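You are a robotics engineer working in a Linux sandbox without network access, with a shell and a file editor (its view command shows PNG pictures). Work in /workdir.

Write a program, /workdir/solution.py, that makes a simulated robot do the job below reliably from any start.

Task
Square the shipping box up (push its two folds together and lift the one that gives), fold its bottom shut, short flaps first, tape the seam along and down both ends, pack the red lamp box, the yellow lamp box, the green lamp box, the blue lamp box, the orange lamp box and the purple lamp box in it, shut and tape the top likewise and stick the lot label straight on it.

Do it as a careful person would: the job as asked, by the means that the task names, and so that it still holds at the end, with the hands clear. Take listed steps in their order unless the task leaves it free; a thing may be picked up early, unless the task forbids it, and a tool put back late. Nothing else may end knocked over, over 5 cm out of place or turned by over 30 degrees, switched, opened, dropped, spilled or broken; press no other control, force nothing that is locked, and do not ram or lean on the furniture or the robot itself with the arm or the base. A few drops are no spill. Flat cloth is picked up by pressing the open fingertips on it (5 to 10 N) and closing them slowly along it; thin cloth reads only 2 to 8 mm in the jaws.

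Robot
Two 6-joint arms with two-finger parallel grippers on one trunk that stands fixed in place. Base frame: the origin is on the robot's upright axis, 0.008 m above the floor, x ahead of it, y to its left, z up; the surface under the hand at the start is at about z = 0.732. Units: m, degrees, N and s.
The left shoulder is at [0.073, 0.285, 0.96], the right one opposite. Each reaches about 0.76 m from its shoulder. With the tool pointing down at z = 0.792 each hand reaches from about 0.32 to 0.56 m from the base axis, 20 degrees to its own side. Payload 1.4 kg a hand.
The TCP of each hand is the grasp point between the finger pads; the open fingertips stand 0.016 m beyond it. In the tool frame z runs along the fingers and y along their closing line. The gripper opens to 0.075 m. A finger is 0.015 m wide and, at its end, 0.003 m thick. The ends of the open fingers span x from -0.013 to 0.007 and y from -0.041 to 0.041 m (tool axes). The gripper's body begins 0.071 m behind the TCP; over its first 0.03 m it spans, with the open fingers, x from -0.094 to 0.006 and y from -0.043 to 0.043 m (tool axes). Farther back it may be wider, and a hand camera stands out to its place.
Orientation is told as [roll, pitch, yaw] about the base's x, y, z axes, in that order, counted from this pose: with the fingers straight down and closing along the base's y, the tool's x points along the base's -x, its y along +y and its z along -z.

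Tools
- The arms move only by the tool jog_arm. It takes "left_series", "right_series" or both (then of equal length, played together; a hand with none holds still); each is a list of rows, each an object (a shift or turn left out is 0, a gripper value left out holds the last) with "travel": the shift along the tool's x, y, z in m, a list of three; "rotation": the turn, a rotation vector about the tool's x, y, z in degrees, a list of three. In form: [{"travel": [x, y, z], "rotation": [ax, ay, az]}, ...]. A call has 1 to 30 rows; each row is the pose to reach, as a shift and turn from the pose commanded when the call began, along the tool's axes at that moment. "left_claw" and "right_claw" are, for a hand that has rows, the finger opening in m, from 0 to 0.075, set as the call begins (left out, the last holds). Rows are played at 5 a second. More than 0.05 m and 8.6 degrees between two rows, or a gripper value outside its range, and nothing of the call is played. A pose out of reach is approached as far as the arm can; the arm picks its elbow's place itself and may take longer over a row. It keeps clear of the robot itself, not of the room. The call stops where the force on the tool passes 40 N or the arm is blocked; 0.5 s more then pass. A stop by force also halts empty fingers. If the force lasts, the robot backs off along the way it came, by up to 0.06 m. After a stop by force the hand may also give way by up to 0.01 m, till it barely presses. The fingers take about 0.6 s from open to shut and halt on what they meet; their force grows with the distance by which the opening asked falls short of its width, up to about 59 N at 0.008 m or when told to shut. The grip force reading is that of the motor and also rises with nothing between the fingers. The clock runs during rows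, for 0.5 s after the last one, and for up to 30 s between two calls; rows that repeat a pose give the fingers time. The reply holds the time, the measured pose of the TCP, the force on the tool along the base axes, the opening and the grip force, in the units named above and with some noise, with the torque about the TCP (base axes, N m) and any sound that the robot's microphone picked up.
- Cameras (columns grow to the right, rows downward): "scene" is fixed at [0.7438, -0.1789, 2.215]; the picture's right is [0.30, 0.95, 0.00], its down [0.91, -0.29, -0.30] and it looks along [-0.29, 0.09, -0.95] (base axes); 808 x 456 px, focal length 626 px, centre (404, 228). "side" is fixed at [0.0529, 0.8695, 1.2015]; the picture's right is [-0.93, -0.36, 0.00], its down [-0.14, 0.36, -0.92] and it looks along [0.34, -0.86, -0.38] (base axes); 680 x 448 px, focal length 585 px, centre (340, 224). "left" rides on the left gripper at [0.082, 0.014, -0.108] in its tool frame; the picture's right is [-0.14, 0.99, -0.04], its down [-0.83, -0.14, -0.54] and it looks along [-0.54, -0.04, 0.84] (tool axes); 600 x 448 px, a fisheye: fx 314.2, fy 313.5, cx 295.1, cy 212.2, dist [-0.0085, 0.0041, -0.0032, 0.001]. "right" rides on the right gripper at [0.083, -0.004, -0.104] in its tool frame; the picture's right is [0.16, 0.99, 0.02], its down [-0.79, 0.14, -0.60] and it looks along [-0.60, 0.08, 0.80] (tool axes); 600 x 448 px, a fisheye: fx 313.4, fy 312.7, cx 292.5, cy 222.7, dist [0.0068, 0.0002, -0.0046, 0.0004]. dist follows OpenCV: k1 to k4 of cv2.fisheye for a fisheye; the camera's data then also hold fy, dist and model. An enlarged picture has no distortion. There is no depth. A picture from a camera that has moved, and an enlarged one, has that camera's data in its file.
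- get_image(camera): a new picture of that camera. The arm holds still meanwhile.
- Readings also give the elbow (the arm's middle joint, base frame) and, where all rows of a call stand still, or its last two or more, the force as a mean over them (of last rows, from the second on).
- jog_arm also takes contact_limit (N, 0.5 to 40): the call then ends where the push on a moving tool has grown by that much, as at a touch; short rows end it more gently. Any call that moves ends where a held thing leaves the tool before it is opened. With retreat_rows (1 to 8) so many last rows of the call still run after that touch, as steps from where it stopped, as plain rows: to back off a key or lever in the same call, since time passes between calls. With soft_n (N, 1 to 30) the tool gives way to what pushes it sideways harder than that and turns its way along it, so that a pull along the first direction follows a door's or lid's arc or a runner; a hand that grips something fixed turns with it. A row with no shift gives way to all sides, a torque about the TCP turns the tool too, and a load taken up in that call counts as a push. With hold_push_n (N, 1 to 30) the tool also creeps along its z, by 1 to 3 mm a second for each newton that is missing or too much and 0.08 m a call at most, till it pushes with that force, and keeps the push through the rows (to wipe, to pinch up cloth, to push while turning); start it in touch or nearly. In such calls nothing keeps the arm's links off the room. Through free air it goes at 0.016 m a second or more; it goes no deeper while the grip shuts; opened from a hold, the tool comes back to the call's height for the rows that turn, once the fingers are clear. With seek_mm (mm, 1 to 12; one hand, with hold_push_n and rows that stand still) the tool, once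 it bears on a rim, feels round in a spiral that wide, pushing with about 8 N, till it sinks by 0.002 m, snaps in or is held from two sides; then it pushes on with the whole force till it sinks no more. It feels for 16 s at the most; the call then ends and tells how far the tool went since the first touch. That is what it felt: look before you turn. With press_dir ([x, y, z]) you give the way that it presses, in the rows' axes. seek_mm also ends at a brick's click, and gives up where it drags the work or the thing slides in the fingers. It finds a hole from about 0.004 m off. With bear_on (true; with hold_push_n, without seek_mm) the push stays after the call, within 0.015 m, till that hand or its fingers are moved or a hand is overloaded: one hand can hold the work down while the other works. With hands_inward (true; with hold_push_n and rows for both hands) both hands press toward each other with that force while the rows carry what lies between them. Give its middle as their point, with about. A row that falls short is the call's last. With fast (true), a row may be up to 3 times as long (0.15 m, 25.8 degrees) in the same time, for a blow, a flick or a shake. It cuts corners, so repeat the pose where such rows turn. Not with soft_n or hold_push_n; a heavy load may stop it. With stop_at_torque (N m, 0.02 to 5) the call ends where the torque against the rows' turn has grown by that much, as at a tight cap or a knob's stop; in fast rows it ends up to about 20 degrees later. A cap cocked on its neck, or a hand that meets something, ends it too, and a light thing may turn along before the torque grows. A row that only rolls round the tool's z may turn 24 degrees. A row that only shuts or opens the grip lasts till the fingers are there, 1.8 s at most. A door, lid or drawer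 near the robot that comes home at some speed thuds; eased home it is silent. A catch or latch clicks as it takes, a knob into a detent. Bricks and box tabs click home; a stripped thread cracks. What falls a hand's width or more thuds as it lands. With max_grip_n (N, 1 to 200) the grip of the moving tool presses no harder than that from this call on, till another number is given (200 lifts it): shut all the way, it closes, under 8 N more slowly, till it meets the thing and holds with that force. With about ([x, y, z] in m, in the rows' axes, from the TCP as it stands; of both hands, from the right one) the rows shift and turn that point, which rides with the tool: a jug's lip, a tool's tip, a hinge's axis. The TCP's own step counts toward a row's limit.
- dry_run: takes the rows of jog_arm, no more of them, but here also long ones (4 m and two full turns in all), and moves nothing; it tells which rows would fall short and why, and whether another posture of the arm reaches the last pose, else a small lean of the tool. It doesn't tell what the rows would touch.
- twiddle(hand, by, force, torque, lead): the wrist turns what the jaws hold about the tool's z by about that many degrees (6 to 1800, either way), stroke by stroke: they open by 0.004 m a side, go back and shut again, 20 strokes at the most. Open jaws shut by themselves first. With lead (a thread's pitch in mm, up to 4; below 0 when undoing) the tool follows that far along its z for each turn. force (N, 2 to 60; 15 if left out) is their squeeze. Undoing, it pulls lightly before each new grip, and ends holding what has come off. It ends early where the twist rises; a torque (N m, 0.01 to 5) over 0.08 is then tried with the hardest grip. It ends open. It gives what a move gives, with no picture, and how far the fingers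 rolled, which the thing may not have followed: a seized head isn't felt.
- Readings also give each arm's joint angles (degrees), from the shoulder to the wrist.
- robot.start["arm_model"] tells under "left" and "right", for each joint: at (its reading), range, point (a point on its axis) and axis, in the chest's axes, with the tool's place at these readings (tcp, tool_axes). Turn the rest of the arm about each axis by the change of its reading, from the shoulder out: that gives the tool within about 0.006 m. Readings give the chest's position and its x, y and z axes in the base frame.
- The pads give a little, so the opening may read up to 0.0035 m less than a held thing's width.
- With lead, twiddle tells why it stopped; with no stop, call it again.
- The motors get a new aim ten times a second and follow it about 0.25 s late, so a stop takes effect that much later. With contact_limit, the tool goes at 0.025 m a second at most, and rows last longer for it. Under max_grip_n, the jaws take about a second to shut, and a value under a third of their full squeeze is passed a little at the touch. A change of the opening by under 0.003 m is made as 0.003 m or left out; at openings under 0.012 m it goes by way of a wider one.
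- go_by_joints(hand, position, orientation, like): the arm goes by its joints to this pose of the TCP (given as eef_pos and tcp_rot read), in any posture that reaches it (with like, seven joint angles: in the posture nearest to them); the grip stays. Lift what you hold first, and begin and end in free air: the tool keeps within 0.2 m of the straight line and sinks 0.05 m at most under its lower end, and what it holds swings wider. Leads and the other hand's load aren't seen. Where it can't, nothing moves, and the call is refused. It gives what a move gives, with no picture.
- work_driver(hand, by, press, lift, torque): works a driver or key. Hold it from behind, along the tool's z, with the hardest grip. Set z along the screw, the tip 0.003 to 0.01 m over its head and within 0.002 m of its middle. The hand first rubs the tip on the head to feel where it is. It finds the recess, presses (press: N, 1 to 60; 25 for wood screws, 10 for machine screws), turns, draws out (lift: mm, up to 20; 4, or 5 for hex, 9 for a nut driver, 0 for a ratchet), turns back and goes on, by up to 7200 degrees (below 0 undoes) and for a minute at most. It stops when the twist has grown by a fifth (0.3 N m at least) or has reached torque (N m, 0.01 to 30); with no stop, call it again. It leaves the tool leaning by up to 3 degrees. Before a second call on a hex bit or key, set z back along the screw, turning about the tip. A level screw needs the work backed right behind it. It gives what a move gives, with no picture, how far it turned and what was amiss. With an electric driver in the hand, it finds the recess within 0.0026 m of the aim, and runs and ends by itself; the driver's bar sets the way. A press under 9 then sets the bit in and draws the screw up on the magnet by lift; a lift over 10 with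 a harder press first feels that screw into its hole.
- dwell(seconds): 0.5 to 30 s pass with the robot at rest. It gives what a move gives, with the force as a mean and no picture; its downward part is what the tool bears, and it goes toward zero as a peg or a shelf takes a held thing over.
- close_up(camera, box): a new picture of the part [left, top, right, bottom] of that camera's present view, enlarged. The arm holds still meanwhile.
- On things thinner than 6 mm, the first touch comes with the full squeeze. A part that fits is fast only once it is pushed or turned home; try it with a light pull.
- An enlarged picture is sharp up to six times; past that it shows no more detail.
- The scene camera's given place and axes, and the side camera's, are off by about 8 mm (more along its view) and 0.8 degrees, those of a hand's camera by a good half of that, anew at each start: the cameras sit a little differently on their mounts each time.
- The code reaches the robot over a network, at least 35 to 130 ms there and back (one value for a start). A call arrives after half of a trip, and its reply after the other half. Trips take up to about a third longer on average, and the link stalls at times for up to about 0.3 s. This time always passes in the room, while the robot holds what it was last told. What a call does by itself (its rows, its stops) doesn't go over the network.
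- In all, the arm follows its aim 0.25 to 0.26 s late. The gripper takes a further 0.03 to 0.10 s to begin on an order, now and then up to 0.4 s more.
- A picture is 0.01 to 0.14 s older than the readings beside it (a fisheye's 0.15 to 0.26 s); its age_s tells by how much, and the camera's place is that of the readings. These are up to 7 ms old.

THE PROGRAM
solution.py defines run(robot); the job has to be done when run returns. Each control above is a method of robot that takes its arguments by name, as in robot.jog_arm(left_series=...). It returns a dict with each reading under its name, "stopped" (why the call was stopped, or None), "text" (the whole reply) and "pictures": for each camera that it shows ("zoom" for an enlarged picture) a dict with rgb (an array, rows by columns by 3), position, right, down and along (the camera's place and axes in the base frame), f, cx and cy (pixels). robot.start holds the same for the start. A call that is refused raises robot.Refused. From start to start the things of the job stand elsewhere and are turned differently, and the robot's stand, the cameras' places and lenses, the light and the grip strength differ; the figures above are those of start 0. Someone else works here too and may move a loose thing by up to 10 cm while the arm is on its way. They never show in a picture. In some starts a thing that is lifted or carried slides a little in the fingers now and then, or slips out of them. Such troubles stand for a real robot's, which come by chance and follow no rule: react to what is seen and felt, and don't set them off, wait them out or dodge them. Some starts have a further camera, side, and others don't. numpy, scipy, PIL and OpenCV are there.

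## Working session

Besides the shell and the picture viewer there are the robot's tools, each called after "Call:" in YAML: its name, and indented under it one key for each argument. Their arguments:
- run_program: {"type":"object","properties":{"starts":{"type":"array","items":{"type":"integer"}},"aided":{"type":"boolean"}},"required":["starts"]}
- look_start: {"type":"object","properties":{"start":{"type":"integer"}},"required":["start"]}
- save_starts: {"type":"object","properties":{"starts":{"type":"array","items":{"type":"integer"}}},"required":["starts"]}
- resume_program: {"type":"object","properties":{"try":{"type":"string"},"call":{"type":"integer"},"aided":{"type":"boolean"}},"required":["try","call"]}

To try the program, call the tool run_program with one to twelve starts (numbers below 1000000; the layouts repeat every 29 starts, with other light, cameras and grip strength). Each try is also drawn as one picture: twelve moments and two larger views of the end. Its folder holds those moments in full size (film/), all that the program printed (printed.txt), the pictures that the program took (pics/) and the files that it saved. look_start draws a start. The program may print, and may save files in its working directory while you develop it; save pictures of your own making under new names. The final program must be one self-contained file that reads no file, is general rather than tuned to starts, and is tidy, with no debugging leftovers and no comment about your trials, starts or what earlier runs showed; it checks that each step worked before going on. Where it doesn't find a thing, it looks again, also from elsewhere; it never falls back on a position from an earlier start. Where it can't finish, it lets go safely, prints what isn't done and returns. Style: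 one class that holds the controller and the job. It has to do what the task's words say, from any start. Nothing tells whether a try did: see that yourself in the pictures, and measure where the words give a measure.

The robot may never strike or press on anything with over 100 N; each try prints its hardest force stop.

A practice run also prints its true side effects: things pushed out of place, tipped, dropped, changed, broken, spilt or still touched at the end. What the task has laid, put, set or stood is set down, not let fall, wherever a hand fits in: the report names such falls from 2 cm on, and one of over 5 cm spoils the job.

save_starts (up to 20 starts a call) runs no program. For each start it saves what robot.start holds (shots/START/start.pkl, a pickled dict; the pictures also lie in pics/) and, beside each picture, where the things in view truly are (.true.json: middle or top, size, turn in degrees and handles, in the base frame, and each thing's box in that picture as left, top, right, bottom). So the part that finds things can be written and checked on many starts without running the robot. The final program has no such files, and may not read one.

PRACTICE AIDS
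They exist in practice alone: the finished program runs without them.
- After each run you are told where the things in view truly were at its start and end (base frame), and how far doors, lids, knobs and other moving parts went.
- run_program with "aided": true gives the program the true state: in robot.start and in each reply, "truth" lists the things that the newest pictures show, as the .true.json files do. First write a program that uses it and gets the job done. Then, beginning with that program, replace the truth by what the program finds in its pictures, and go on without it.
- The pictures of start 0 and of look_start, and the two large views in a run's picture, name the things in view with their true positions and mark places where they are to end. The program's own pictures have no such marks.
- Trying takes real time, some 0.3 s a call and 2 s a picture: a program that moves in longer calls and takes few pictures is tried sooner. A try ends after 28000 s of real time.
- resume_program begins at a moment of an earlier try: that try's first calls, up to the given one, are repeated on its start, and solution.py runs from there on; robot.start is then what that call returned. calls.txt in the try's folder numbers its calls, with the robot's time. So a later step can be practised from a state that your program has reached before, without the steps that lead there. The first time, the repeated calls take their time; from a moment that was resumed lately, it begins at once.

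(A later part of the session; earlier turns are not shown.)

```bash
cd /workdir && wc -l src/*.py && cat src/00_head.py src/10_kin.py
```

```text
  176 src/00_head.py
  193 src/10_kin.py
  168 src/20_motion.py
  212 src/30_vision.py
   65 src/35_shapes.py
   86 src/38_calib.py
  178 src/40_survey.py
  116 src/50_gun.py
  165 src/55_square.py
  116 src/60_flaps.py
  125 src/65_tape.py
   42 src/70_turn.py
   11 src/90_job.py
    3 src/99_end.py
 1656 total
"""Erects, packs, tapes and labels a shipping box with two soft arms.

Units are m, degrees and N. A hand's pose is that of the point between its fingertips.
The box's axes are u (along the seam, to the robot's right), a (across it, away from
the robot) and up.
"""
import itertools
from collections import namedtuple
from functools import partial
from types import SimpleNamespace

import cv2
import numpy as np
from scipy.optimize import differential_evolution, least_squares
from scipy.spatial.transform import Rotation

Aim = namedtuple("Aim", "p R force moment")
Block = namedtuple("Block", "centre R half")
Flap = namedtuple("Flap", "crease outward along slope skew")

X, Y, Z = np.eye(3)
ZERO = np.zeros(3)
HANDS = ("left", "right")
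OTHER = {"left": "right", "right": "left"}
SIDE = {"left": 1, "right": -1}

# The robot.
JOINTS = [0, 1, 3, 4, 5, 6]
STIFFNESS = np.array([80, 80, 80, 10, 10, 10])  # N m per radian
SAG = np.array([[0, 0.26, 0, 0, 0, 0], [0, 0.15, 0.15, 0, 0, 0], [0, 0.04, 0.04, 0.4, 0, 0]])  # under each level link
DOWN = np.diag([-1.0, 1.0, -1.0])
TIP = 0.016
OPEN = 0.075
FINGER_TAPER = 13
BENT_ELBOW = 24
MAP_CORNER, MAP_CELL = np.array([0, -1]), 0.005

# The things.
LENGTH, WIDTH, HEIGHT, FLAP, BOARD = 0.22, 0.15, 0.111, 0.075, 0.004
ON_FLAPS, ON_BOTTOM = 0.1875, 0.115  # the height of its rim
FOLDS = np.array([[-LENGTH / 2 - 0.001, 0], [LENGTH / 2 + WIDTH + 0.002, 0]])
LAMP_SIDE, LAMP_HEIGHT, LAMP_WEIGHT = 0.046, 0.085, 0.4
HUES = {"red": 0, "yellow": 51, "green": 133, "blue": 220, "orange": 27, "purple": 267}
LABEL, FEEDER = np.array([0.06, 0.09, 0]), np.array([0.12, 0.118, 0.075])
PAPER = np.array([1.08, 1.14, 1.3])  # its colour against that of the card
GUN_HALF, GUN_WEIGHT, GUN_CENTRE = 0.029, 4.7, np.array([0.05, 0.01, 0])
HANDLE = Block(np.array([-0.064, 0, 0]), np.eye(3), np.array([0.064, 0.011, 0.016]))
HUB, ROLLER = np.array([0.059, 0.029, 0]), np.array([0.166, -0.037, 0])


def vec(*values):
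    return np.array(values, float)


def unit(v):
    return v / np.linalg.norm(v, axis=-1, keepdims=True)


def mix(angle, first, second):
    """The direction that lies angle degrees from first toward second."""
    return np.cos(np.radians(angle)) * first + np.sin(np.radians(angle)) * second


def spin(rotation_vector):
    return Rotation.from_rotvec(np.array(rotation_vector, float), degrees=True).as_matrix()


def unspin(R):
    return Rotation.from_matrix(R).as_rotvec(degrees=True)


def frame(z, y):
    """Axes with this z and a y as near to the given one as can be."""
    z = unit(z)
    y = unit(y - z * (y @ z))
    return np.stack([np.cross(y, z), y, z], 1)


def wrap(angle, period=360):
    return (angle + period / 2) % period - period / 2


def heading(v):
    return np.degrees(np.arctan2(v[1], v[0]))


def angle_about(first, second, axis):
    return np.degrees(np.arctan2(np.cross(first, second) @ axis, first @ second))


def aim(p, R, force=ZERO, at=None):
    """A pose of a hand, with the force that it exerts at its tip or at another point."""
    return Aim(p, R, force, ZERO if at is None else np.cross(at - p, force))


def shifted(goal, by):
    """An aim that lies by this much from another, without its force."""
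    return aim(goal.p + by, goal.R)


def alike(first, second):
    return np.linalg.norm(first.p - second.p) < 0.015 and np.linalg.norm(unspin(first.R @ second.R.T)) < 12


def title(name):
    return name + " lamp box" * (name in HUES)


def corners(block):
    signs = np.array(list(itertools.product((-1, 1), repeat=3)))
    return block.centre + signs * block.half @ block.R.T


def rod(start, end, radius):
    """Balls (x, y, z, radius) that fill a rod."""
    count = int(np.ceil(np.linalg.norm(np.subtract(end, start)) / max(0.012, radius))) + 1
    return np.c_[np.linspace(start, end, count), np.full(count, radius)]


def wire(blocks):
    """Small balls along the edges of blocks."""
    balls = []
    for block in blocks:
        ticks = [np.linspace(-1, 1, int(half / 0.012) + 2) if half > 0.003 else [0] for half in block.half]
        points = np.array([point for point in itertools.product(*ticks)
                           if sum(abs(t) == 1 or len(line) == 1 for t, line in zip(point, ticks)) > 1])
        balls.append(np.c_[block.centre + points * block.half @ block.R.T, np.full(len(points), 0.002)])
    return np.vstack(balls)


def block_gap(balls, block):
    """The least distance from a block of each set of balls."""
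    over = np.abs((balls[..., :3] - block.centre) @ block.R) - block.half
    outside = np.linalg.norm(np.maximum(over, 0), axis=-1)
    return (outside + np.minimum(over.max(-1), 0) - balls[..., 3]).min(-1)


def ball_gap(balls, others):
    """The least distance from the other balls of each set of balls."""
    p, o = balls[..., :3], others[:, :3]
    squares = (p * p).sum(-1)[..., None] + (o * o).sum(-1) - 2 * p @ o.T
    return (np.sqrt(np.maximum(squares, 0)) - balls[..., 3:] - others[:, 3]).min((-1, -2))


class BoxPacker:
    """The controller and the job."""

    def __init__(self, robot):
        self.robot = robot
        self.reply = robot.start
        self.random = np.random.default_rng(0)
        self.arms = {hand: self.read_arm(hand) for hand in HANDS}
        for hand, arm in self.arms.items():
            model = robot.start["arm_model"][hand]
            axes = np.array(model["tool_axes"]).T
            tip = np.add(model["tcp"], robot.start["chest position"]) + TIP * axes[:, 2]
            arm.zero = arm.sign * (self.joints_for(hand, tip, axes)[0] - np.array(model["at"])[JOINTS])
            self.take_measured_as_commanded(hand)
        self.lenses = dict(robot.start["pictures"])
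        self.camera_errors = {camera: np.zeros(6) for camera in self.lenses}
        self.mounts = {camera: self.mount_of(camera, picture) for camera, picture in self.lenses.items()}
        self.card = {}
        self.heard = []
        self.table = 0.74
        self.clutter = []
        self.inland = None
        self.places = {}
        self.rim = ON_FLAPS
        self.flaps = 0, 0, 0, 0
        self.obstacles = {
            "robot": [Block(vec(0.02, 0, 0.84), np.eye(3), vec(0.135, 0.455, 0.035)),
                      Block(vec(-0.05, 0, 1.3), np.eye(3), vec(0.05, 0.05, 0.45))],
            "room": [Block(vec(0.8, 0, 0.42), np.eye(3), vec(0.6, 1, 0.42)),
                     Block(vec(1.1, 0, 0.5), np.eye(3), vec(0.5, 1, 0.5)),
                     Block(vec(0, -1.12, 1), np.eye(3), vec(2, 0.5, 1))]}

    # ------------------------------------------------------------------ the arms' geometry

    def read_arm(self, hand):
        """Link lengths and joint ranges from the robot's own model of an arm."""
        model = self.robot.start["arm_model"][hand]
        chest = np.array(self.robot.start["chest position"])
        points, axes = np.array(model["point"])[JOINTS] + chest, unit(np.array(model["axis"])[JOINTS])
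        tool = np.array(model["tool_axes"]).T
        wrist = points[5] + axes[5] * ((points[4] - points[5]) @ axes[5])
        links = np.diff([*points[1:4], wrist], axis=0)
        low, high = np.array(model["range"], float)[JOINTS].T
        low[2] = BENT_ELBOW
        return SimpleNamespace(
            base=vec(*points[0, :2], points[1, 2]), shoulder=np.linalg.norm((points[1] - points[0])[:2]),
            links=np.linalg.norm(np.cross(links, axes[1]), axis=1),
            wrist=tool.T @ (wrist - chest - model["tcp"]) - TIP * Z, low=low + 1.5, high=high - 1.5,
            sign=np.sign([axes[0, 2], 1, 1, 1, axes[4] @ np.cross(axes[1], links[2]), axes[5] @ tool[:, 2]]),
            zero=np.zeros(6), offsets=np.zeros(6), shift=ZERO, claw=OPEN, load=None)

    def chain(self, hand, q):
        """Joint points, joint axes, tip and tool axes at the joint angles q (one posture or many)."""
        arm = self.arms[hand]
        g = np.moveaxis(arm.zero + arm.sign * q, -1, 0)[..., None]
        out, across = mix(g[0], X, Y), mix(g[0], Y, -X)
        points = [arm.base + 0 * out, arm.base + arm.shoulder * out]
        for length, pitch in zip(arm.links, np.cumsum(g[1:4], axis=0)):
            along = mix(pitch, out, -Z)
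            points.append(points[-1] + length * along)
        fifth = np.cross(across, along)
        z = mix(g[4], along, np.cross(fifth, along))
        x = mix(g[5], fifth, np.cross(z, fifth))
        R = np.stack([x, np.cross(z, x), z], -1)
        axes = np.stack([Z + 0 * out, across, across, across, fifth, z], -2) * arm.sign[:, None]
        return np.stack(points + points[-1:], -2), axes, points[-1] - R @ arm.wrist, R

    def joints_for(self, hand, p, R):
        """The joint angles at which a pose is read, and the room left to the joints' ends."""
        arm = self.arms[hand]
        wrist = p + R @ arm.wrist - arm.base
        azimuth = heading(wrist)
        out, across, z = mix(azimuth, X, Y), mix(azimuth, Y, -X), R[:, 2]
        along = unit(z - across * (z @ across))
        fifth = np.cross(across, along)
        upper, fore, last = arm.links
        reach = wrist - last * along - arm.shoulder * out
        span = np.linalg.norm(reach)
        rise = heading((reach @ out, reach[2]))
        first, second = (np.degrees(np.arccos(np.clip((a * a + span * span - b * b) / (2 * a * span), -1, 1)))
                         for a, b in ((upper, fore), (fore, upper)))
        pitches = np.diff([0, -rise - first, second - rise, heading((along @ out, -along[2]))])
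        g = vec(azimuth, *pitches, angle_about(along, z, fifth), angle_about(fifth, R[:, 0], z))
        middle = (arm.low + arm.high) / 2
        q = middle + wrap(arm.sign * (g - arm.zero) - middle)
        return q, min((q - arm.low).min(), (arm.high - q).min()) + 500 * min(0, upper + fore - span)

    def errors(self, hand, q):
        """How far the joints truly stand from their readings: by their zero errors and by sagging."""
        arm = self.arms[hand]
        pitches = np.cumsum((arm.zero + arm.sign * q)[..., 1:4], -1)
        return arm.offsets + np.cos(np.radians(pitches)) @ SAG

    def posture(self, hand, pose):
        """Like joints_for, for a pose that the hand is truly to take."""
        arm = self.arms[hand]
        q, room = self.joints_for(hand, pose[0] - arm.shift, pose[1])
        beyond = room - min((q - arm.low).min(), (arm.high - q).min())
        q = q - self.errors(hand, q)
        return q, min((q - arm.low).min(), (arm.high - q).min()) + beyond

    def pose_at(self, hand, q):
        """Where the hand truly is when its joints read q."""
        arm = self.arms[hand]
        p, R = self.chain(hand, q + self.errors(hand, q))[2:]
        return aim(p + arm.shift, R)

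    def read_pose(self, hand):
        R = Rotation.from_euler("xyz", self.reply[hand + "_tcp_rot"], degrees=True).as_matrix() @ DOWN
        return self.reply[hand + "_eef_pos"] + TIP * R[:, 2], R

    def joints(self, hand):
        return self.joints_for(hand, *self.read_pose(hand))[0]

    def pose(self, hand):
        return self.pose_at(hand, self.joints(hand))

    def opening(self, hand):
        return self.reply[hand + "_gripper_width"]

    def give(self, hand, q, goal):
        """How far the soft joints give under the aim's force and the hand's load."""
        points, axes, p, R = self.chain(hand, q + self.arms[hand].offsets)
        moments = np.cross(p - points, goal.force) + goal.moment
        load = self.arms[hand].load
        if load:
            moments += np.cross(p + R @ load.centre - points, load.weight * Z)
        return np.degrees((axes * moments).sum(1) / STIFFNESS)

    def command(self, hand, goal):
        """The joint command for an aim. Out of reach, the tool leans to keep its working point in place."""
        arm = self.arms[hand]
        q, _ = self.posture(hand, goal)
        give = self.give(hand, q, goal)
        low, high = np.maximum(arm.low, arm.low - give), np.minimum(arm.high, arm.high - give)
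        if (q < low).any() or (q > high).any():
            def miss(trial):
                p, R = self.pose_at(hand, trial)[:2]
                point = arm.load.point if arm.load else ZERO
                return np.r_[1000 * (p - goal.p + (R - goal.R) @ point), 0.25 * unspin(R @ goal.R.T)]
            q = least_squares(miss, np.clip(q, low + 0.1, high - 0.1), bounds=(low, high), max_nfev=25).x
        return np.clip(q + self.give(hand, q, goal), arm.low, arm.high)

    def room(self, hand, goal):
        """The degrees left to the joints' ends at an aim."""
        arm = self.arms[hand]
        q, room = self.posture(hand, goal)
        q = q + self.give(hand, q, goal)
        return min(room, (q - arm.low).min(), (arm.high - q).min())

    def leaned(self, hand, goal, axis, angles):
        """The aim with the tool turned about an axis by the first of these angles that leaves the joints room."""
        best, most = goal, -np.inf
        for angle in angles:
            trial = goal._replace(R=spin(angle * axis) @ goal.R)
            room = self.room(hand, trial)
            if room > most:
                best, most = trial, room
            if room > 9:
                break
        return best

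    def balls(self, hand, q, claw=None, loaded=True):
        """Balls that fill an arm, its hand and what that holds (one posture or many)."""
        arm = self.arms[hand]
        half = (arm.claw if claw is None else claw) / 2
        parts = [rod((-0.044, 0, -0.186), (-0.044, 0, -0.116), 0.031), [(0.088, 0, -0.129, 0.022)],
                 rod((-0.02, 0, -0.141), (0.07, 0, -0.131), 0.008)]
        parts += [rod((x, -0.033, -0.096), (x, 0.033, -0.096), 0.011) for x in (-0.004, -0.044, -0.084)]
        for side in (-1, 1):
            outline = vec((0.003, half + 0.02, -0.082), (0.003, half + 0.0015, -0.002),
                          (-0.006, half + 0.0015, -0.002), (-0.048, half + 0.008, -0.053),
                          (-0.092, half + 0.012, -0.075), (0.003, half + 0.02, -0.082)) * (1, side, 1)
            parts += [rod(start, end, 0.0025)[1:] for start, end in zip(outline, outline[1:])]
        parts = np.vstack(parts + ([arm.load.balls] if arm.load and loaded else []))
        points, axes, p, R = self.chain(hand, q + arm.offsets)
        shoulder, elbow, forearm, wrist = (points[..., i, :] for i in range(1, 5))
        crook = elbow + 0.05 * np.cross(unit(forearm - elbow), axes[..., 1, :])
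        motor = wrist + 0.055 * np.cross(unit(wrist - forearm), axes[..., 1, :])
        links = np.concatenate([[shoulder - 0.05 * Z], np.linspace(shoulder, elbow, 7), np.linspace(crook, forearm, 7),
                                np.linspace(wrist, motor, 3)])
        centres = np.concatenate([np.moveaxis(links, 0, -2), p[..., None, :] + parts[:, :3] @ np.swapaxes(R, -1, -2)], -2)
        radii = np.r_[[0.045] * 8, [0.04] * 7, [0.037] * 3, parts[:, 3]]
        return np.concatenate([centres + arm.shift, np.broadcast_to(radii, centres.shape[:-1])[..., None]], -1)

    @staticmethod
    def on_map(field, points):
        cells = np.clip(np.round((points[..., :2] - MAP_CORNER) / MAP_CELL).astype(int), 0, np.array(field.shape) - 1)
        return field[cells[..., 0], cells[..., 1]]

    def gap(self, balls, ignore=()):
        """How far sets of balls keep from the obstacles."""
        gaps = [block_gap(balls, block) for name, blocks in self.obstacles.items() if name not in ignore
                for block in blocks]
        for field, height in self.clutter:
            above = np.maximum(balls[..., 2] - self.table - height, 0)
            gaps.append((np.hypot(self.on_map(field, balls), above) - balls[..., 3]).min(-1))
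        return np.min(gaps, 0)

    def clearance(self, hand, q, ignore=(), claw=None, touch=()):
        """How far postures keep from the obstacles, from the arm itself and from the space that the other arm needs.

        The fingers and what they hold may touch the obstacles named in touch.
        """
        balls = self.balls(hand, q, claw)
        apart = np.linalg.norm(balls[..., :8, None, :3] - balls[..., None, 18::2, :3], axis=-1)
        gaps = [self.gap(balls[..., 2:, :], (*ignore, *touch)),
                (apart - balls[..., :8, 3:] - balls[..., None, 18::2, 3]).min((-1, -2))]
        body = balls[..., balls.reshape(-1, *balls.shape[-2:])[0, :, 3] > 0.005, :]
        gaps += [block_gap(body, block) for name in touch for block in self.obstacles[name]]
        if "arm" not in ignore:
            gaps.append(ball_gap(balls, self.balls(OTHER[hand], self.arms[OTHER[hand]].commanded)) - 0.02)
        return np.min(gaps, 0)

    def ease(self, hand, aims, ignore=(), claw=None, touch=("table",)):
        """How well a hand can take these aims: 1 with room to spare, below 0 where it can't."""
        room = min(self.room(hand, goal) for goal in aims)
        if room < -15:
            return room / 5
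        gap = self.clearance(hand, np.array([self.posture(hand, goal)[0] for goal in aims]), ignore, claw, touch).min()
        return min(1, room / 8) / 2 + min(1, gap / 0.015) / 2 + min(0, room / 8, gap / 0.008)

    def ease_of_both(self, steps, ignore):
        return min(self.ease(hand, [aims[hand] for aims in steps], ("arm", *ignore), 0) for hand in HANDS)
```

```bash
cd /workdir && cat src/20_motion.py src/30_vision.py
```

```text
    # ------------------------------------------------------------------ moving

    def call(self, tool, **arguments):
        reply = getattr(self.robot, tool)(**arguments)
        if "left_eef_pos" in reply:
            self.reply = reply
        self.heard += str(reply.get("heard", "")).replace(",", " ").split()
        return reply

    @staticmethod
    def expect(condition, trouble):
        if not condition:
            raise RuntimeError(trouble)

    def take_measured_as_commanded(self, hand):
        arm = self.arms[hand]
        arm.commanded, arm.goal, arm.in_step = self.joints(hand), self.pose(hand), False

    def play(self, rows, claws=None, **options):
        """Plays joint commands, as many for one hand as for the other."""
        rows = {hand: np.vstack([self.arms[hand].commanded, q]) for hand, q in rows.items()}
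        pieces = 1
        for hand, q in rows.items():
            p, R = self.chain(hand, np.linspace(q[:-1], q[1:], 11))[2:]
            shifts = np.linalg.norm(np.diff(p, axis=0), axis=2)
            turns = np.degrees(np.linalg.norm(np.diff(R, axis=0), axis=(2, 3))) / np.sqrt(2)
            pieces = np.maximum(pieces, np.ceil(10 * np.maximum(shifts / 0.045, turns / 8).max(0)))
            self.arms[hand].claw = (claws or {}).get(hand, self.arms[hand].claw)
        rows = {hand: np.vstack([np.linspace(a, b, int(n) + 1)[1:] for a, b, n in zip(q, q[1:], pieces)])
                for hand, q in rows.items()}
        done = 0
        while done < pieces.sum():
            arguments = {hand + "_claw": float(claw) for hand, claw in (claws or {}).items()}
            for hand, q in rows.items():
                arm = self.arms[hand]
                origin, axes = self.chain(hand, arm.commanded)[2:]
                p, R = self.chain(hand, q[done:done + 30])[2:]
                travels = (p - TIP * R[:, :, 2] - origin) @ axes + TIP * Z
                arguments[hand + "_series"] = [{"travel": travel.tolist(), "rotation": turn.tolist()}
                                               for travel, turn in zip(travels, unspin(axes.T @ R))]
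                arm.commanded = q[done:done + 30][-1]
            reply = self.call("jog_arm", **arguments, **options)
            stopped = reply["stopped"] or ("out of reach" if "out of reach" in reply["text"] else None)
            if stopped:
                self.call("dwell", seconds=0.8)
                for hand in HANDS:
                    self.take_measured_as_commanded(hand)
                if "held thing" not in stopped:
                    raise RuntimeError("a move was cut short: " + stopped)
                done += int(stopped.split()[3]) - 1 if stopped.split()[3].isdigit() else 29
                return self.play({hand: q[min(done, len(q) - 1):] for hand, q in rows.items()}, claws, **options)
            done += 30

    def between(self, ways, step, turn, starts=None):
        """Aims at most a step and a turn apart, on straight lines through each hand's aims."""
        last = dict(starts or {hand: self.arms[hand].goal for hand in ways})
        rows = {hand: [] for hand in ways}
        for goals in zip(*ways.values()):
            turns = [unspin(goal.R @ last[hand].R.T) for hand, goal in zip(ways, goals)]
            count = max(max(np.linalg.norm(goal.p - last[hand].p) / step, np.linalg.norm(by) / turn)
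                        for hand, goal, by in zip(ways, goals, turns))
            for hand, goal, by in zip(ways, goals, turns):
                start, last[hand] = last[hand], goal
                for share in np.linspace(0, 1, max(1, int(np.ceil(count - 1e-6))) + 1)[1:]:
                    blend = Aim(*(a + share * (b - a) for a, b in zip(start, goal)))
                    rows[hand].append(blend._replace(R=spin(share * by) @ start.R))
        return rows

    def move(self, ways, step=0.015, turn=6, claws=None):
        """Moves one hand or both on straight lines through lists of aims."""
        rows = self.between(ways, step, turn)
        self.play({hand: [self.command(hand, row) for row in rows[hand]] for hand in ways}, claws)
        for hand, way in ways.items():
            self.arms[hand].goal = way[-1]

    def move_both(self, steps, step=0.01, turn=4):
        self.move({hand: [aims[hand] for aims in steps] for hand in HANDS}, step, turn)

    def grip(self, hand, claw, force=200):
        goal = self.arms[hand].goal
        self.play({hand: [self.command(hand, goal)] * 3}, {hand: claw}, max_grip_n=force)
        self.arms[hand].goal = goal

    def route(self, hand, start, end, margin=0.02):
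        """Postures that lead clear of everything from start to end."""
        arm = self.arms[hand]
        ends = np.array([start, end])
        tips, slack = self.pose_at(hand, ends).p, self.clearance(hand, ends) - 0.002

        def free(a, b):
            q = np.linspace(a, b, int(np.abs(b - a).max() / 3) + 3)
            away = np.linalg.norm(self.pose_at(hand, q).p[:, None] - tips, axis=2)
            return (self.clearance(hand, q) >= np.minimum(margin, (slack + 0.15 * away).min(1))).all()

        if free(start, end):
            return [end]
        for lift in (0.05, 0.1, 0.16):
            raised = [self.command(hand, shifted(self.pose_at(hand, q), (tips[:, 2].max() + lift - tip[2]) * Z))
                      for q, tip in zip(ends, tips)]
            if free(start, raised[0]) and free(*raised) and free(raised[1], end):
                return [*raised, end]
        for spread in (15, 30, 45):
            vias = start + self.random.random((300, 1)) * (end - start) + self.random.normal(0, spread, (300, 6))
            vias = np.clip(vias, arm.low + 3, arm.high - 3)
            vias = vias[(self.clearance(hand, vias) > margin) & self.faces_outward(hand, vias)]
            from_start, to_end = [], []
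            for via in sorted(vias, key=lambda q: np.linalg.norm((ends - q) * (1, 1, 1, 1, 1, 0.3), axis=1).sum())[:40]:
                leaves, arrives = free(start, via), free(via, end)
                if leaves and arrives:
                    return [via, end]
                from_start += [via] * int(leaves)
                to_end += [via] * int(arrives)
            for first, second in itertools.product(from_start[:5], to_end[:5]):
                if free(first, second):
                    return [first, second, end]
        if margin > 0.005:
            return self.route(hand, start, end, margin / 2)
        raise RuntimeError(f"the {hand} arm finds no clear way")

    def faces_outward(self, hand, q):
        """Whether the wrist lies well ahead of the arm's upright axis, where its posture is plain."""
        wrist = self.chain(hand, q)[0][..., 4, :] - self.arms[hand].base
        return (wrist * mix(q[..., :1], X, Y)).sum(-1) > 0.09

    def travel(self, hand, goal, claw=None):
        """Takes a hand through free air to an aim."""
        arm = self.arms[hand]
        if not arm.in_step:
            self.fall_in_step(hand)
        arm.claw = arm.claw if claw is None else claw
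        end = self.command(hand, goal)
        sag = self.give(hand, end, goal)
        way = self.route(hand, self.joints(hand), end - sag)
        way = [np.clip(q + self.give(hand, q, goal), arm.low, arm.high) for q in way[:-1]] + [end]
        self.play({hand: way}, None if claw is None else {hand: claw})
        arm.goal = goal
        if not arm.in_step:
            self.fall_in_step(hand)

    def fall_in_step(self, hand):
        """Rows count from the pose last commanded: after a stop, this makes that pose known again."""
        arm = self.arms[hand]
        q = np.clip(arm.commanded, arm.low, arm.high)
        p, R = self.chain(hand, q)[2:]
        try:
            reply = self.call("go_by_joints", hand=hand, position=(p - TIP * R[:, 2]).tolist(),
                              orientation=Rotation.from_matrix(R @ DOWN).as_euler("xyz", degrees=True).tolist(),
                              like=np.insert(q, 2, 0).tolist())
        except self.robot.Refused:
            return
        arm.commanded, arm.in_step = q, not reply["stopped"]

    def stand_back(self, hand, points=None):
        """Folds an arm away to where it hides the least of the table, or of these points, from the scene camera."""
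        if points is None:
            points = self.patch(vec(0.5, 0, self.table), 0.22, 0.55, 0.055).reshape(-1, 3)
        eye = self.camera_pose("scene")[0]
        rays = unit(np.asarray(points) - eye)
        q = np.array([(SIDE[hand] * swing, lift, bend, nod, 90, 0) for swing in range(-30, 121, 15)
                      for lift, bend, nod in ((-25, 110, 75), (-40, 112, 72), (-55, 108, 78))], float)
        q = q[self.clearance(hand, q) > 0.025]
        balls = self.balls(hand, q)
        misses = np.linalg.norm(np.cross(balls[:, :, None, :3] - eye, rays), axis=-1) - balls[:, :, 3:]
        hidden = (misses.min(1) < 0.02).mean(1)
        far = np.abs(q - self.joints(hand)).max(1)
        near = self.pose_at(hand, q).p[:, 1] * SIDE[hand] < 0.25
        self.travel(hand, self.pose_at(hand, q[np.argmin(hidden + 0.05 * near + far / 5000)]))

    # ------------------------------------------------------------------ seeing

    def mount_of(self, camera, picture):
        """A camera's given place and axes: in the base frame, or in that of the hand that it rides on."""
        p = np.array(picture["position"], float)
        R = Rotation.from_matrix(np.stack([picture[key] for key in ("right", "down", "along")], 1)).as_matrix()
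        if camera in HANDS:
            tip, axes = self.read_pose(camera)
            return axes.T @ (p - tip), axes.T @ R
        return p, R

    def camera_pose(self, camera, q=None):
        """A camera's true place and axes; that of a hand's camera when the joints read q."""
        (p, R), error = self.mounts[camera], self.camera_errors[camera]
        p, R = p + R @ error[:3], R @ spin(error[3:])
        if camera in HANDS:
            hand = self.pose_at(camera, q)
            return hand.p + hand.R @ p, hand.R @ R
        return p, R

    def view_of(self, camera, picture):
        return SimpleNamespace(
            camera=camera, rgb=np.ascontiguousarray(picture["rgb"]), q=self.joints(camera) if camera in HANDS else None,
            focal=vec(picture["f"], picture.get("fy", picture["f"])), centre=vec(picture["cx"], picture["cy"]),
            fisheye=picture["dist"] if picture.get("model") == "fisheye" else None,
            postures=[(hand, self.joints(hand), self.opening(hand)) for hand in HANDS])

    def project(self, view, points):
        p, R = self.camera_pose(view.camera, view.q)
        seen = (points - p) @ R
        flat, depth = seen[..., :2], seen[..., 2:]
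        if view.fisheye is None:
            return view.centre + view.focal * flat / np.maximum(depth, 0.01)
        radius = np.linalg.norm(flat, axis=-1, keepdims=True) + 1e-12
        angle = np.arctan2(radius, depth)
        return view.centre + view.focal * flat / radius * angle * np.polyval([*view.fisheye[::-1], 1], angle ** 2)

    def look(self, camera, points=None):
        """A new picture; with points, one that is enlarged round them."""
        if camera in HANDS:
            self.call("dwell", seconds=0.5)
        if points is None:
            return self.view_of(camera, self.call("get_image", camera=camera)["pictures"][camera])
        whole = self.view_of(camera, self.lenses[camera])
        size = vec(*whole.rgb.shape[1::-1])
        pixels = self.project(whole, np.asarray(points))
        half = size / 2 * np.clip((np.ptp(pixels, axis=0) / size).max(), 1 / 5, 0.9)
        middle = np.clip((pixels.min(0) + pixels.max(0)) / 2, half, size - half)
        box = [int(edge) for edge in (*(middle - half), *(middle + half))]
        return self.view_of(camera, self.call("close_up", camera=camera, box=box)["pictures"]["zoom"])

    @staticmethod
    def sample(image, pixels):
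        maps = np.float32(pixels).reshape(-1, pixels.shape[-2], 2)
        values = cv2.remap(image, maps, None, cv2.INTER_LINEAR)
        return values.reshape(pixels.shape[:-1] + image.shape[2:])

    @staticmethod
    def smooth(view):
        return cv2.GaussianBlur(np.float32(view.rgb), (0, 0), 1.0)

    @staticmethod
    def tint(rgb):
        """A colour without its brightness."""
        return (rgb + 1) / (rgb + 1).sum(-1, keepdims=True)

    def likeness(self, view, colour, tolerance, darkest=0.3):
        """A picture that is 1 where the view has this colour in any light and -1 where it hasn't."""
        rgb = self.smooth(view)
        off = np.linalg.norm(self.tint(rgb) - self.tint(colour), axis=-1) / tolerance
        bright = rgb.sum(-1) / colour.sum() / darkest
        return np.float32(np.clip(3 * np.minimum(1 - off, bright - 1), -1, 1))

    def hues(self, view):
        """A view's hue, saturation and value, and the table's hue in it."""
        hue, saturation, value = np.moveaxis(cv2.cvtColor(self.smooth(view) / 255, cv2.COLOR_RGB2HSV), -1, 0)
        table = np.median(np.r_[185, hue[(hue > 150) & (hue < 214) & (saturation > 0.55) & (value > 0.2)]])
        return hue, saturation, value, table

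    def hue_likeness(self, view, name, palest=0.33):
        """Like likeness, for one of the strong colours. Where another of them shows, it is 0."""
        hue, saturation, value, table = self.hues(view)
        strong = np.min([(saturation - palest) / 0.05, (value - 0.13) / 0.03, np.abs(hue - table) / 2 - 3.5], 0)
        fits = {other: np.clip(np.minimum(strong, 4 - np.abs(wrap(hue - middle)) / 3), -1, 1)
                for other, middle in HUES.items()}
        return np.float32(np.maximum(fits.pop(name), np.minimum(np.max(list(fits.values()), 0), 0)))

    def only_hue(self, view, name):
        return np.where(self.hue_likeness(view, name) > 0, np.float32(1), np.float32(-1))

    def shaded_card(self, view):
        """Like likeness, for card that may stand in the shade and take on the table's colour."""
        return self.likeness(view, self.card[view.camera] * (0.98, 1, 0.95), 0.045, 0.06)

    def unhidden(self, view):
        """A picture that is 0 where an arm may be in the way and 1 elsewhere."""
        mask = np.ones(view.rgb.shape[:2], np.float32)
        eye, axes = self.camera_pose(view.camera, view.q)
        balls = np.vstack([self.balls(hand, q, claw, loaded=False) for hand, q, claw in view.postures])
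        balls = balls[(balls[:, :3] - eye) @ axes[:, 2] > 0.07]
        radii = (balls[:, 3] + 0.006) * view.focal[0] / np.linalg.norm(balls[:, :3] - eye, axis=1)
        for pixel, radius in zip(np.clip(self.project(view, balls[:, :3]), -9999, 9999), radii):
            cv2.circle(mask, (int(pixel[0]), int(pixel[1])), int(radius), 0, -1)
        return mask

    def outline(self, view, solids, spacing=5):
        """The silhouette of convex solids: its mask, and points on its edge with their outward normals.

        The points are given as weights on the solids' corners, so that they move with these.
        """
        eye = self.camera_pose(view.camera, view.q)[0]
        points = np.vstack(solids)
        mask = np.zeros(view.rgb.shape[:2], np.uint8)
        pick, first, weights, normals = np.eye(len(points)), 0, [], []
        for solid in solids:
            seen = (solid - eye) @ frame(solid.mean(0) - eye, vec(0.6, 0.8, 0.1))
            ring = first + cv2.convexHull(np.float32(seen[:, :2] / seen[:, 2:]), returnPoints=False)[:, 0]
            first += len(solid)
            pixels, rim = self.project(view, points[ring]), []
            lengths = np.linalg.norm(np.roll(pixels, -1, 0) - pixels, axis=1)
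            for a, b, length in zip(ring, np.roll(ring, -1), lengths):
                line = np.linspace(pick[a], pick[b], min(int(length / spacing), 40) + 2)
                rim.append(self.project(view, line @ points))
                weights.append(line[1:-1])
                normals.append(unit(rim[-1][2:] - rim[-1][:-2])[:, ::-1] * (1, -1))
            cv2.fillPoly(mask, [np.int32(np.clip(np.vstack(rim), -9999, 9999) * 16)], 1, shift=4)
        weights, normals = np.vstack(weights), np.vstack(normals)
        pixels = self.project(view, weights @ points)
        beyond = self.sample(mask, pixels[:, None] + normals[:, None] * vec(2, 4, 7)[:, None])
        keep = ~beyond.any(1) & ((pixels > 6) & (pixels < vec(*mask.shape[::-1]) - 7)).all(1)
        return mask, weights[keep], normals[keep]

    def edges(self, view, likeness, solids, reach):
        """Where the picture shows the edge of a silhouette, sought up to reach pixels to both sides."""
        _, weights, normals = self.outline(view, solids)
        found = SimpleNamespace(view=view, weights=weights, normals=normals, pixels=normals, sought=0)
        if not len(weights):
            return found
        pixels = self.project(view, weights @ np.vstack(solids))
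        width = 4 + reach // 4
        offsets = np.arange(-reach - width, reach + width + 1)
        lines = pixels[:, None] + normals[:, None] * offsets[:, None]
        visible = self.sample(self.unhidden(view), lines) > 0.99
        sums = np.cumsum(self.sample(likeness, lines) * visible, 1)
        steps = (2 * sums[:, width:-width] - sums[:, :-2 * width] - sums[:, 2 * width:]) / width
        best = np.argmax(steps - 0.3 * np.abs(offsets[width:-width]) / reach, 1)
        rows = np.arange(len(best))
        slopes = np.linalg.norm(np.gradient(self.sample(self.smooth(view), lines), axis=1), axis=2)
        near = best[:, None] + width + np.arange(-3, 5)
        slopes = slopes[rows[:, None], near] ** 3 + 1e-9
        pixels = pixels + normals * ((slopes * offsets[near]).sum(1) / slopes.sum(1))[:, None]
        good = steps[rows, best] > 1.15
        found.weights, found.normals, found.pixels = weights[good], normals[good], pixels[good]
        found.sought = visible[:, reach:-reach].all(1).sum()
        return found

    def misfit(self, edges, solids):
        """How many pixels the solids' silhouette lies off the edges found."""
        return ((self.project(edges.view, edges.weights @ np.vstack(solids)) - edges.pixels) * edges.normals).sum(1)

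    def fit(self, views, likenesses, shape, guess, spreads, reaches=(16, 8, 4)):
        """The numbers at which shape(numbers) best fits the views, and the share of its edge that is met."""
        guess, spreads = np.array(guess, float), np.array(spreads, float)
        steps = np.zeros(len(guess))
        for reach in reaches:
            solids = shape(guess + steps * spreads)
            found = [self.edges(view, likeness, solids, reach) for view, likeness in zip(views, likenesses)]

            def misses(trial):
                moved = shape(guess + trial * spreads)
                off = np.concatenate([self.misfit(edges, moved) for edges in found]) * 4 / reach
                return np.r_[0.6 * np.sign(off) * np.sqrt(np.log1p(off ** 2)), trial]
            steps = least_squares(misses, steps, max_nfev=15, ftol=1e-4).x
        solids = shape(guess + steps * spreads)
        met = sum((np.abs(self.misfit(edges, solids)) < 2.5).sum() for edges in found)
        return guess + steps * spreads, met / max(20, sum(edges.sought for edges in found))

    def search(self, view, likeness, shape, guess, reach, yaws, depth=0):
        """The place within reach of the guess and the yaw at which shape(x, y, yaw, ...) best covers its colour.

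        Sides that reach depth below the shape may have any colour.
        """
        likeness = likeness * self.unhidden(view)
        eye = self.camera_pose(view.camera, view.q)[0]
        best, best_score = guess, -np.inf
        for yaw in yaws:
            solids = shape(vec(*guess[:2], yaw, *guess[3:]))
            points = np.vstack(solids)
            middle, extent = (points.min(0) + points.max(0)) / 2, np.ptp(points, axis=0)
            cell = max(0.0015, extent.max() / 70)
            span, extra = int((0.75 * np.linalg.norm(extent) + depth / 2) / cell), int(reach / cell) + 1
            ticks = np.arange(-span - extra, span + extra + 1) * cell
            grid = middle + ticks[:, None, None] * X + ticks[None, :, None] * Y
            inside, body = np.zeros((2, 2 * span + 1, 2 * span + 1), np.float32)
            for solid in solids:
                for mask, points in ((inside, solid), (body, np.vstack([solid, solid - depth * Z]))):
                    cast = eye + (points - eye) * ((middle[2] - eye[2]) / (points[:, 2:] - eye[2]))
                    cv2.fillConvexPoly(mask, cv2.convexHull(np.int32(np.round((cast - middle)[:, 1::-1] / cell + span))), 1)
            template = inside + body - cv2.dilate(body, np.ones((7, 7)))
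            scores = cv2.matchTemplate(self.sample(likeness, self.project(view, grid)), template, cv2.TM_CCORR)
            score = scores.max() / np.abs(template).sum()
            if score > best_score:
                shift = (np.array(np.unravel_index(scores.argmax(), scores.shape)) - extra) * cell
                best, best_score = vec(*(guess[:2] + shift), yaw, *guess[3:]), score
        return best, best_score

    @staticmethod
    def patch(centre, half_x, half_y, cell=0.005):
        """A level grid of points round a centre."""
        xs, ys = np.arange(-half_x, half_x + 1e-9, cell), np.arange(-half_y, half_y + 1e-9, cell)
        return centre + xs[:, None, None] * X + ys[None, :, None] * Y
```

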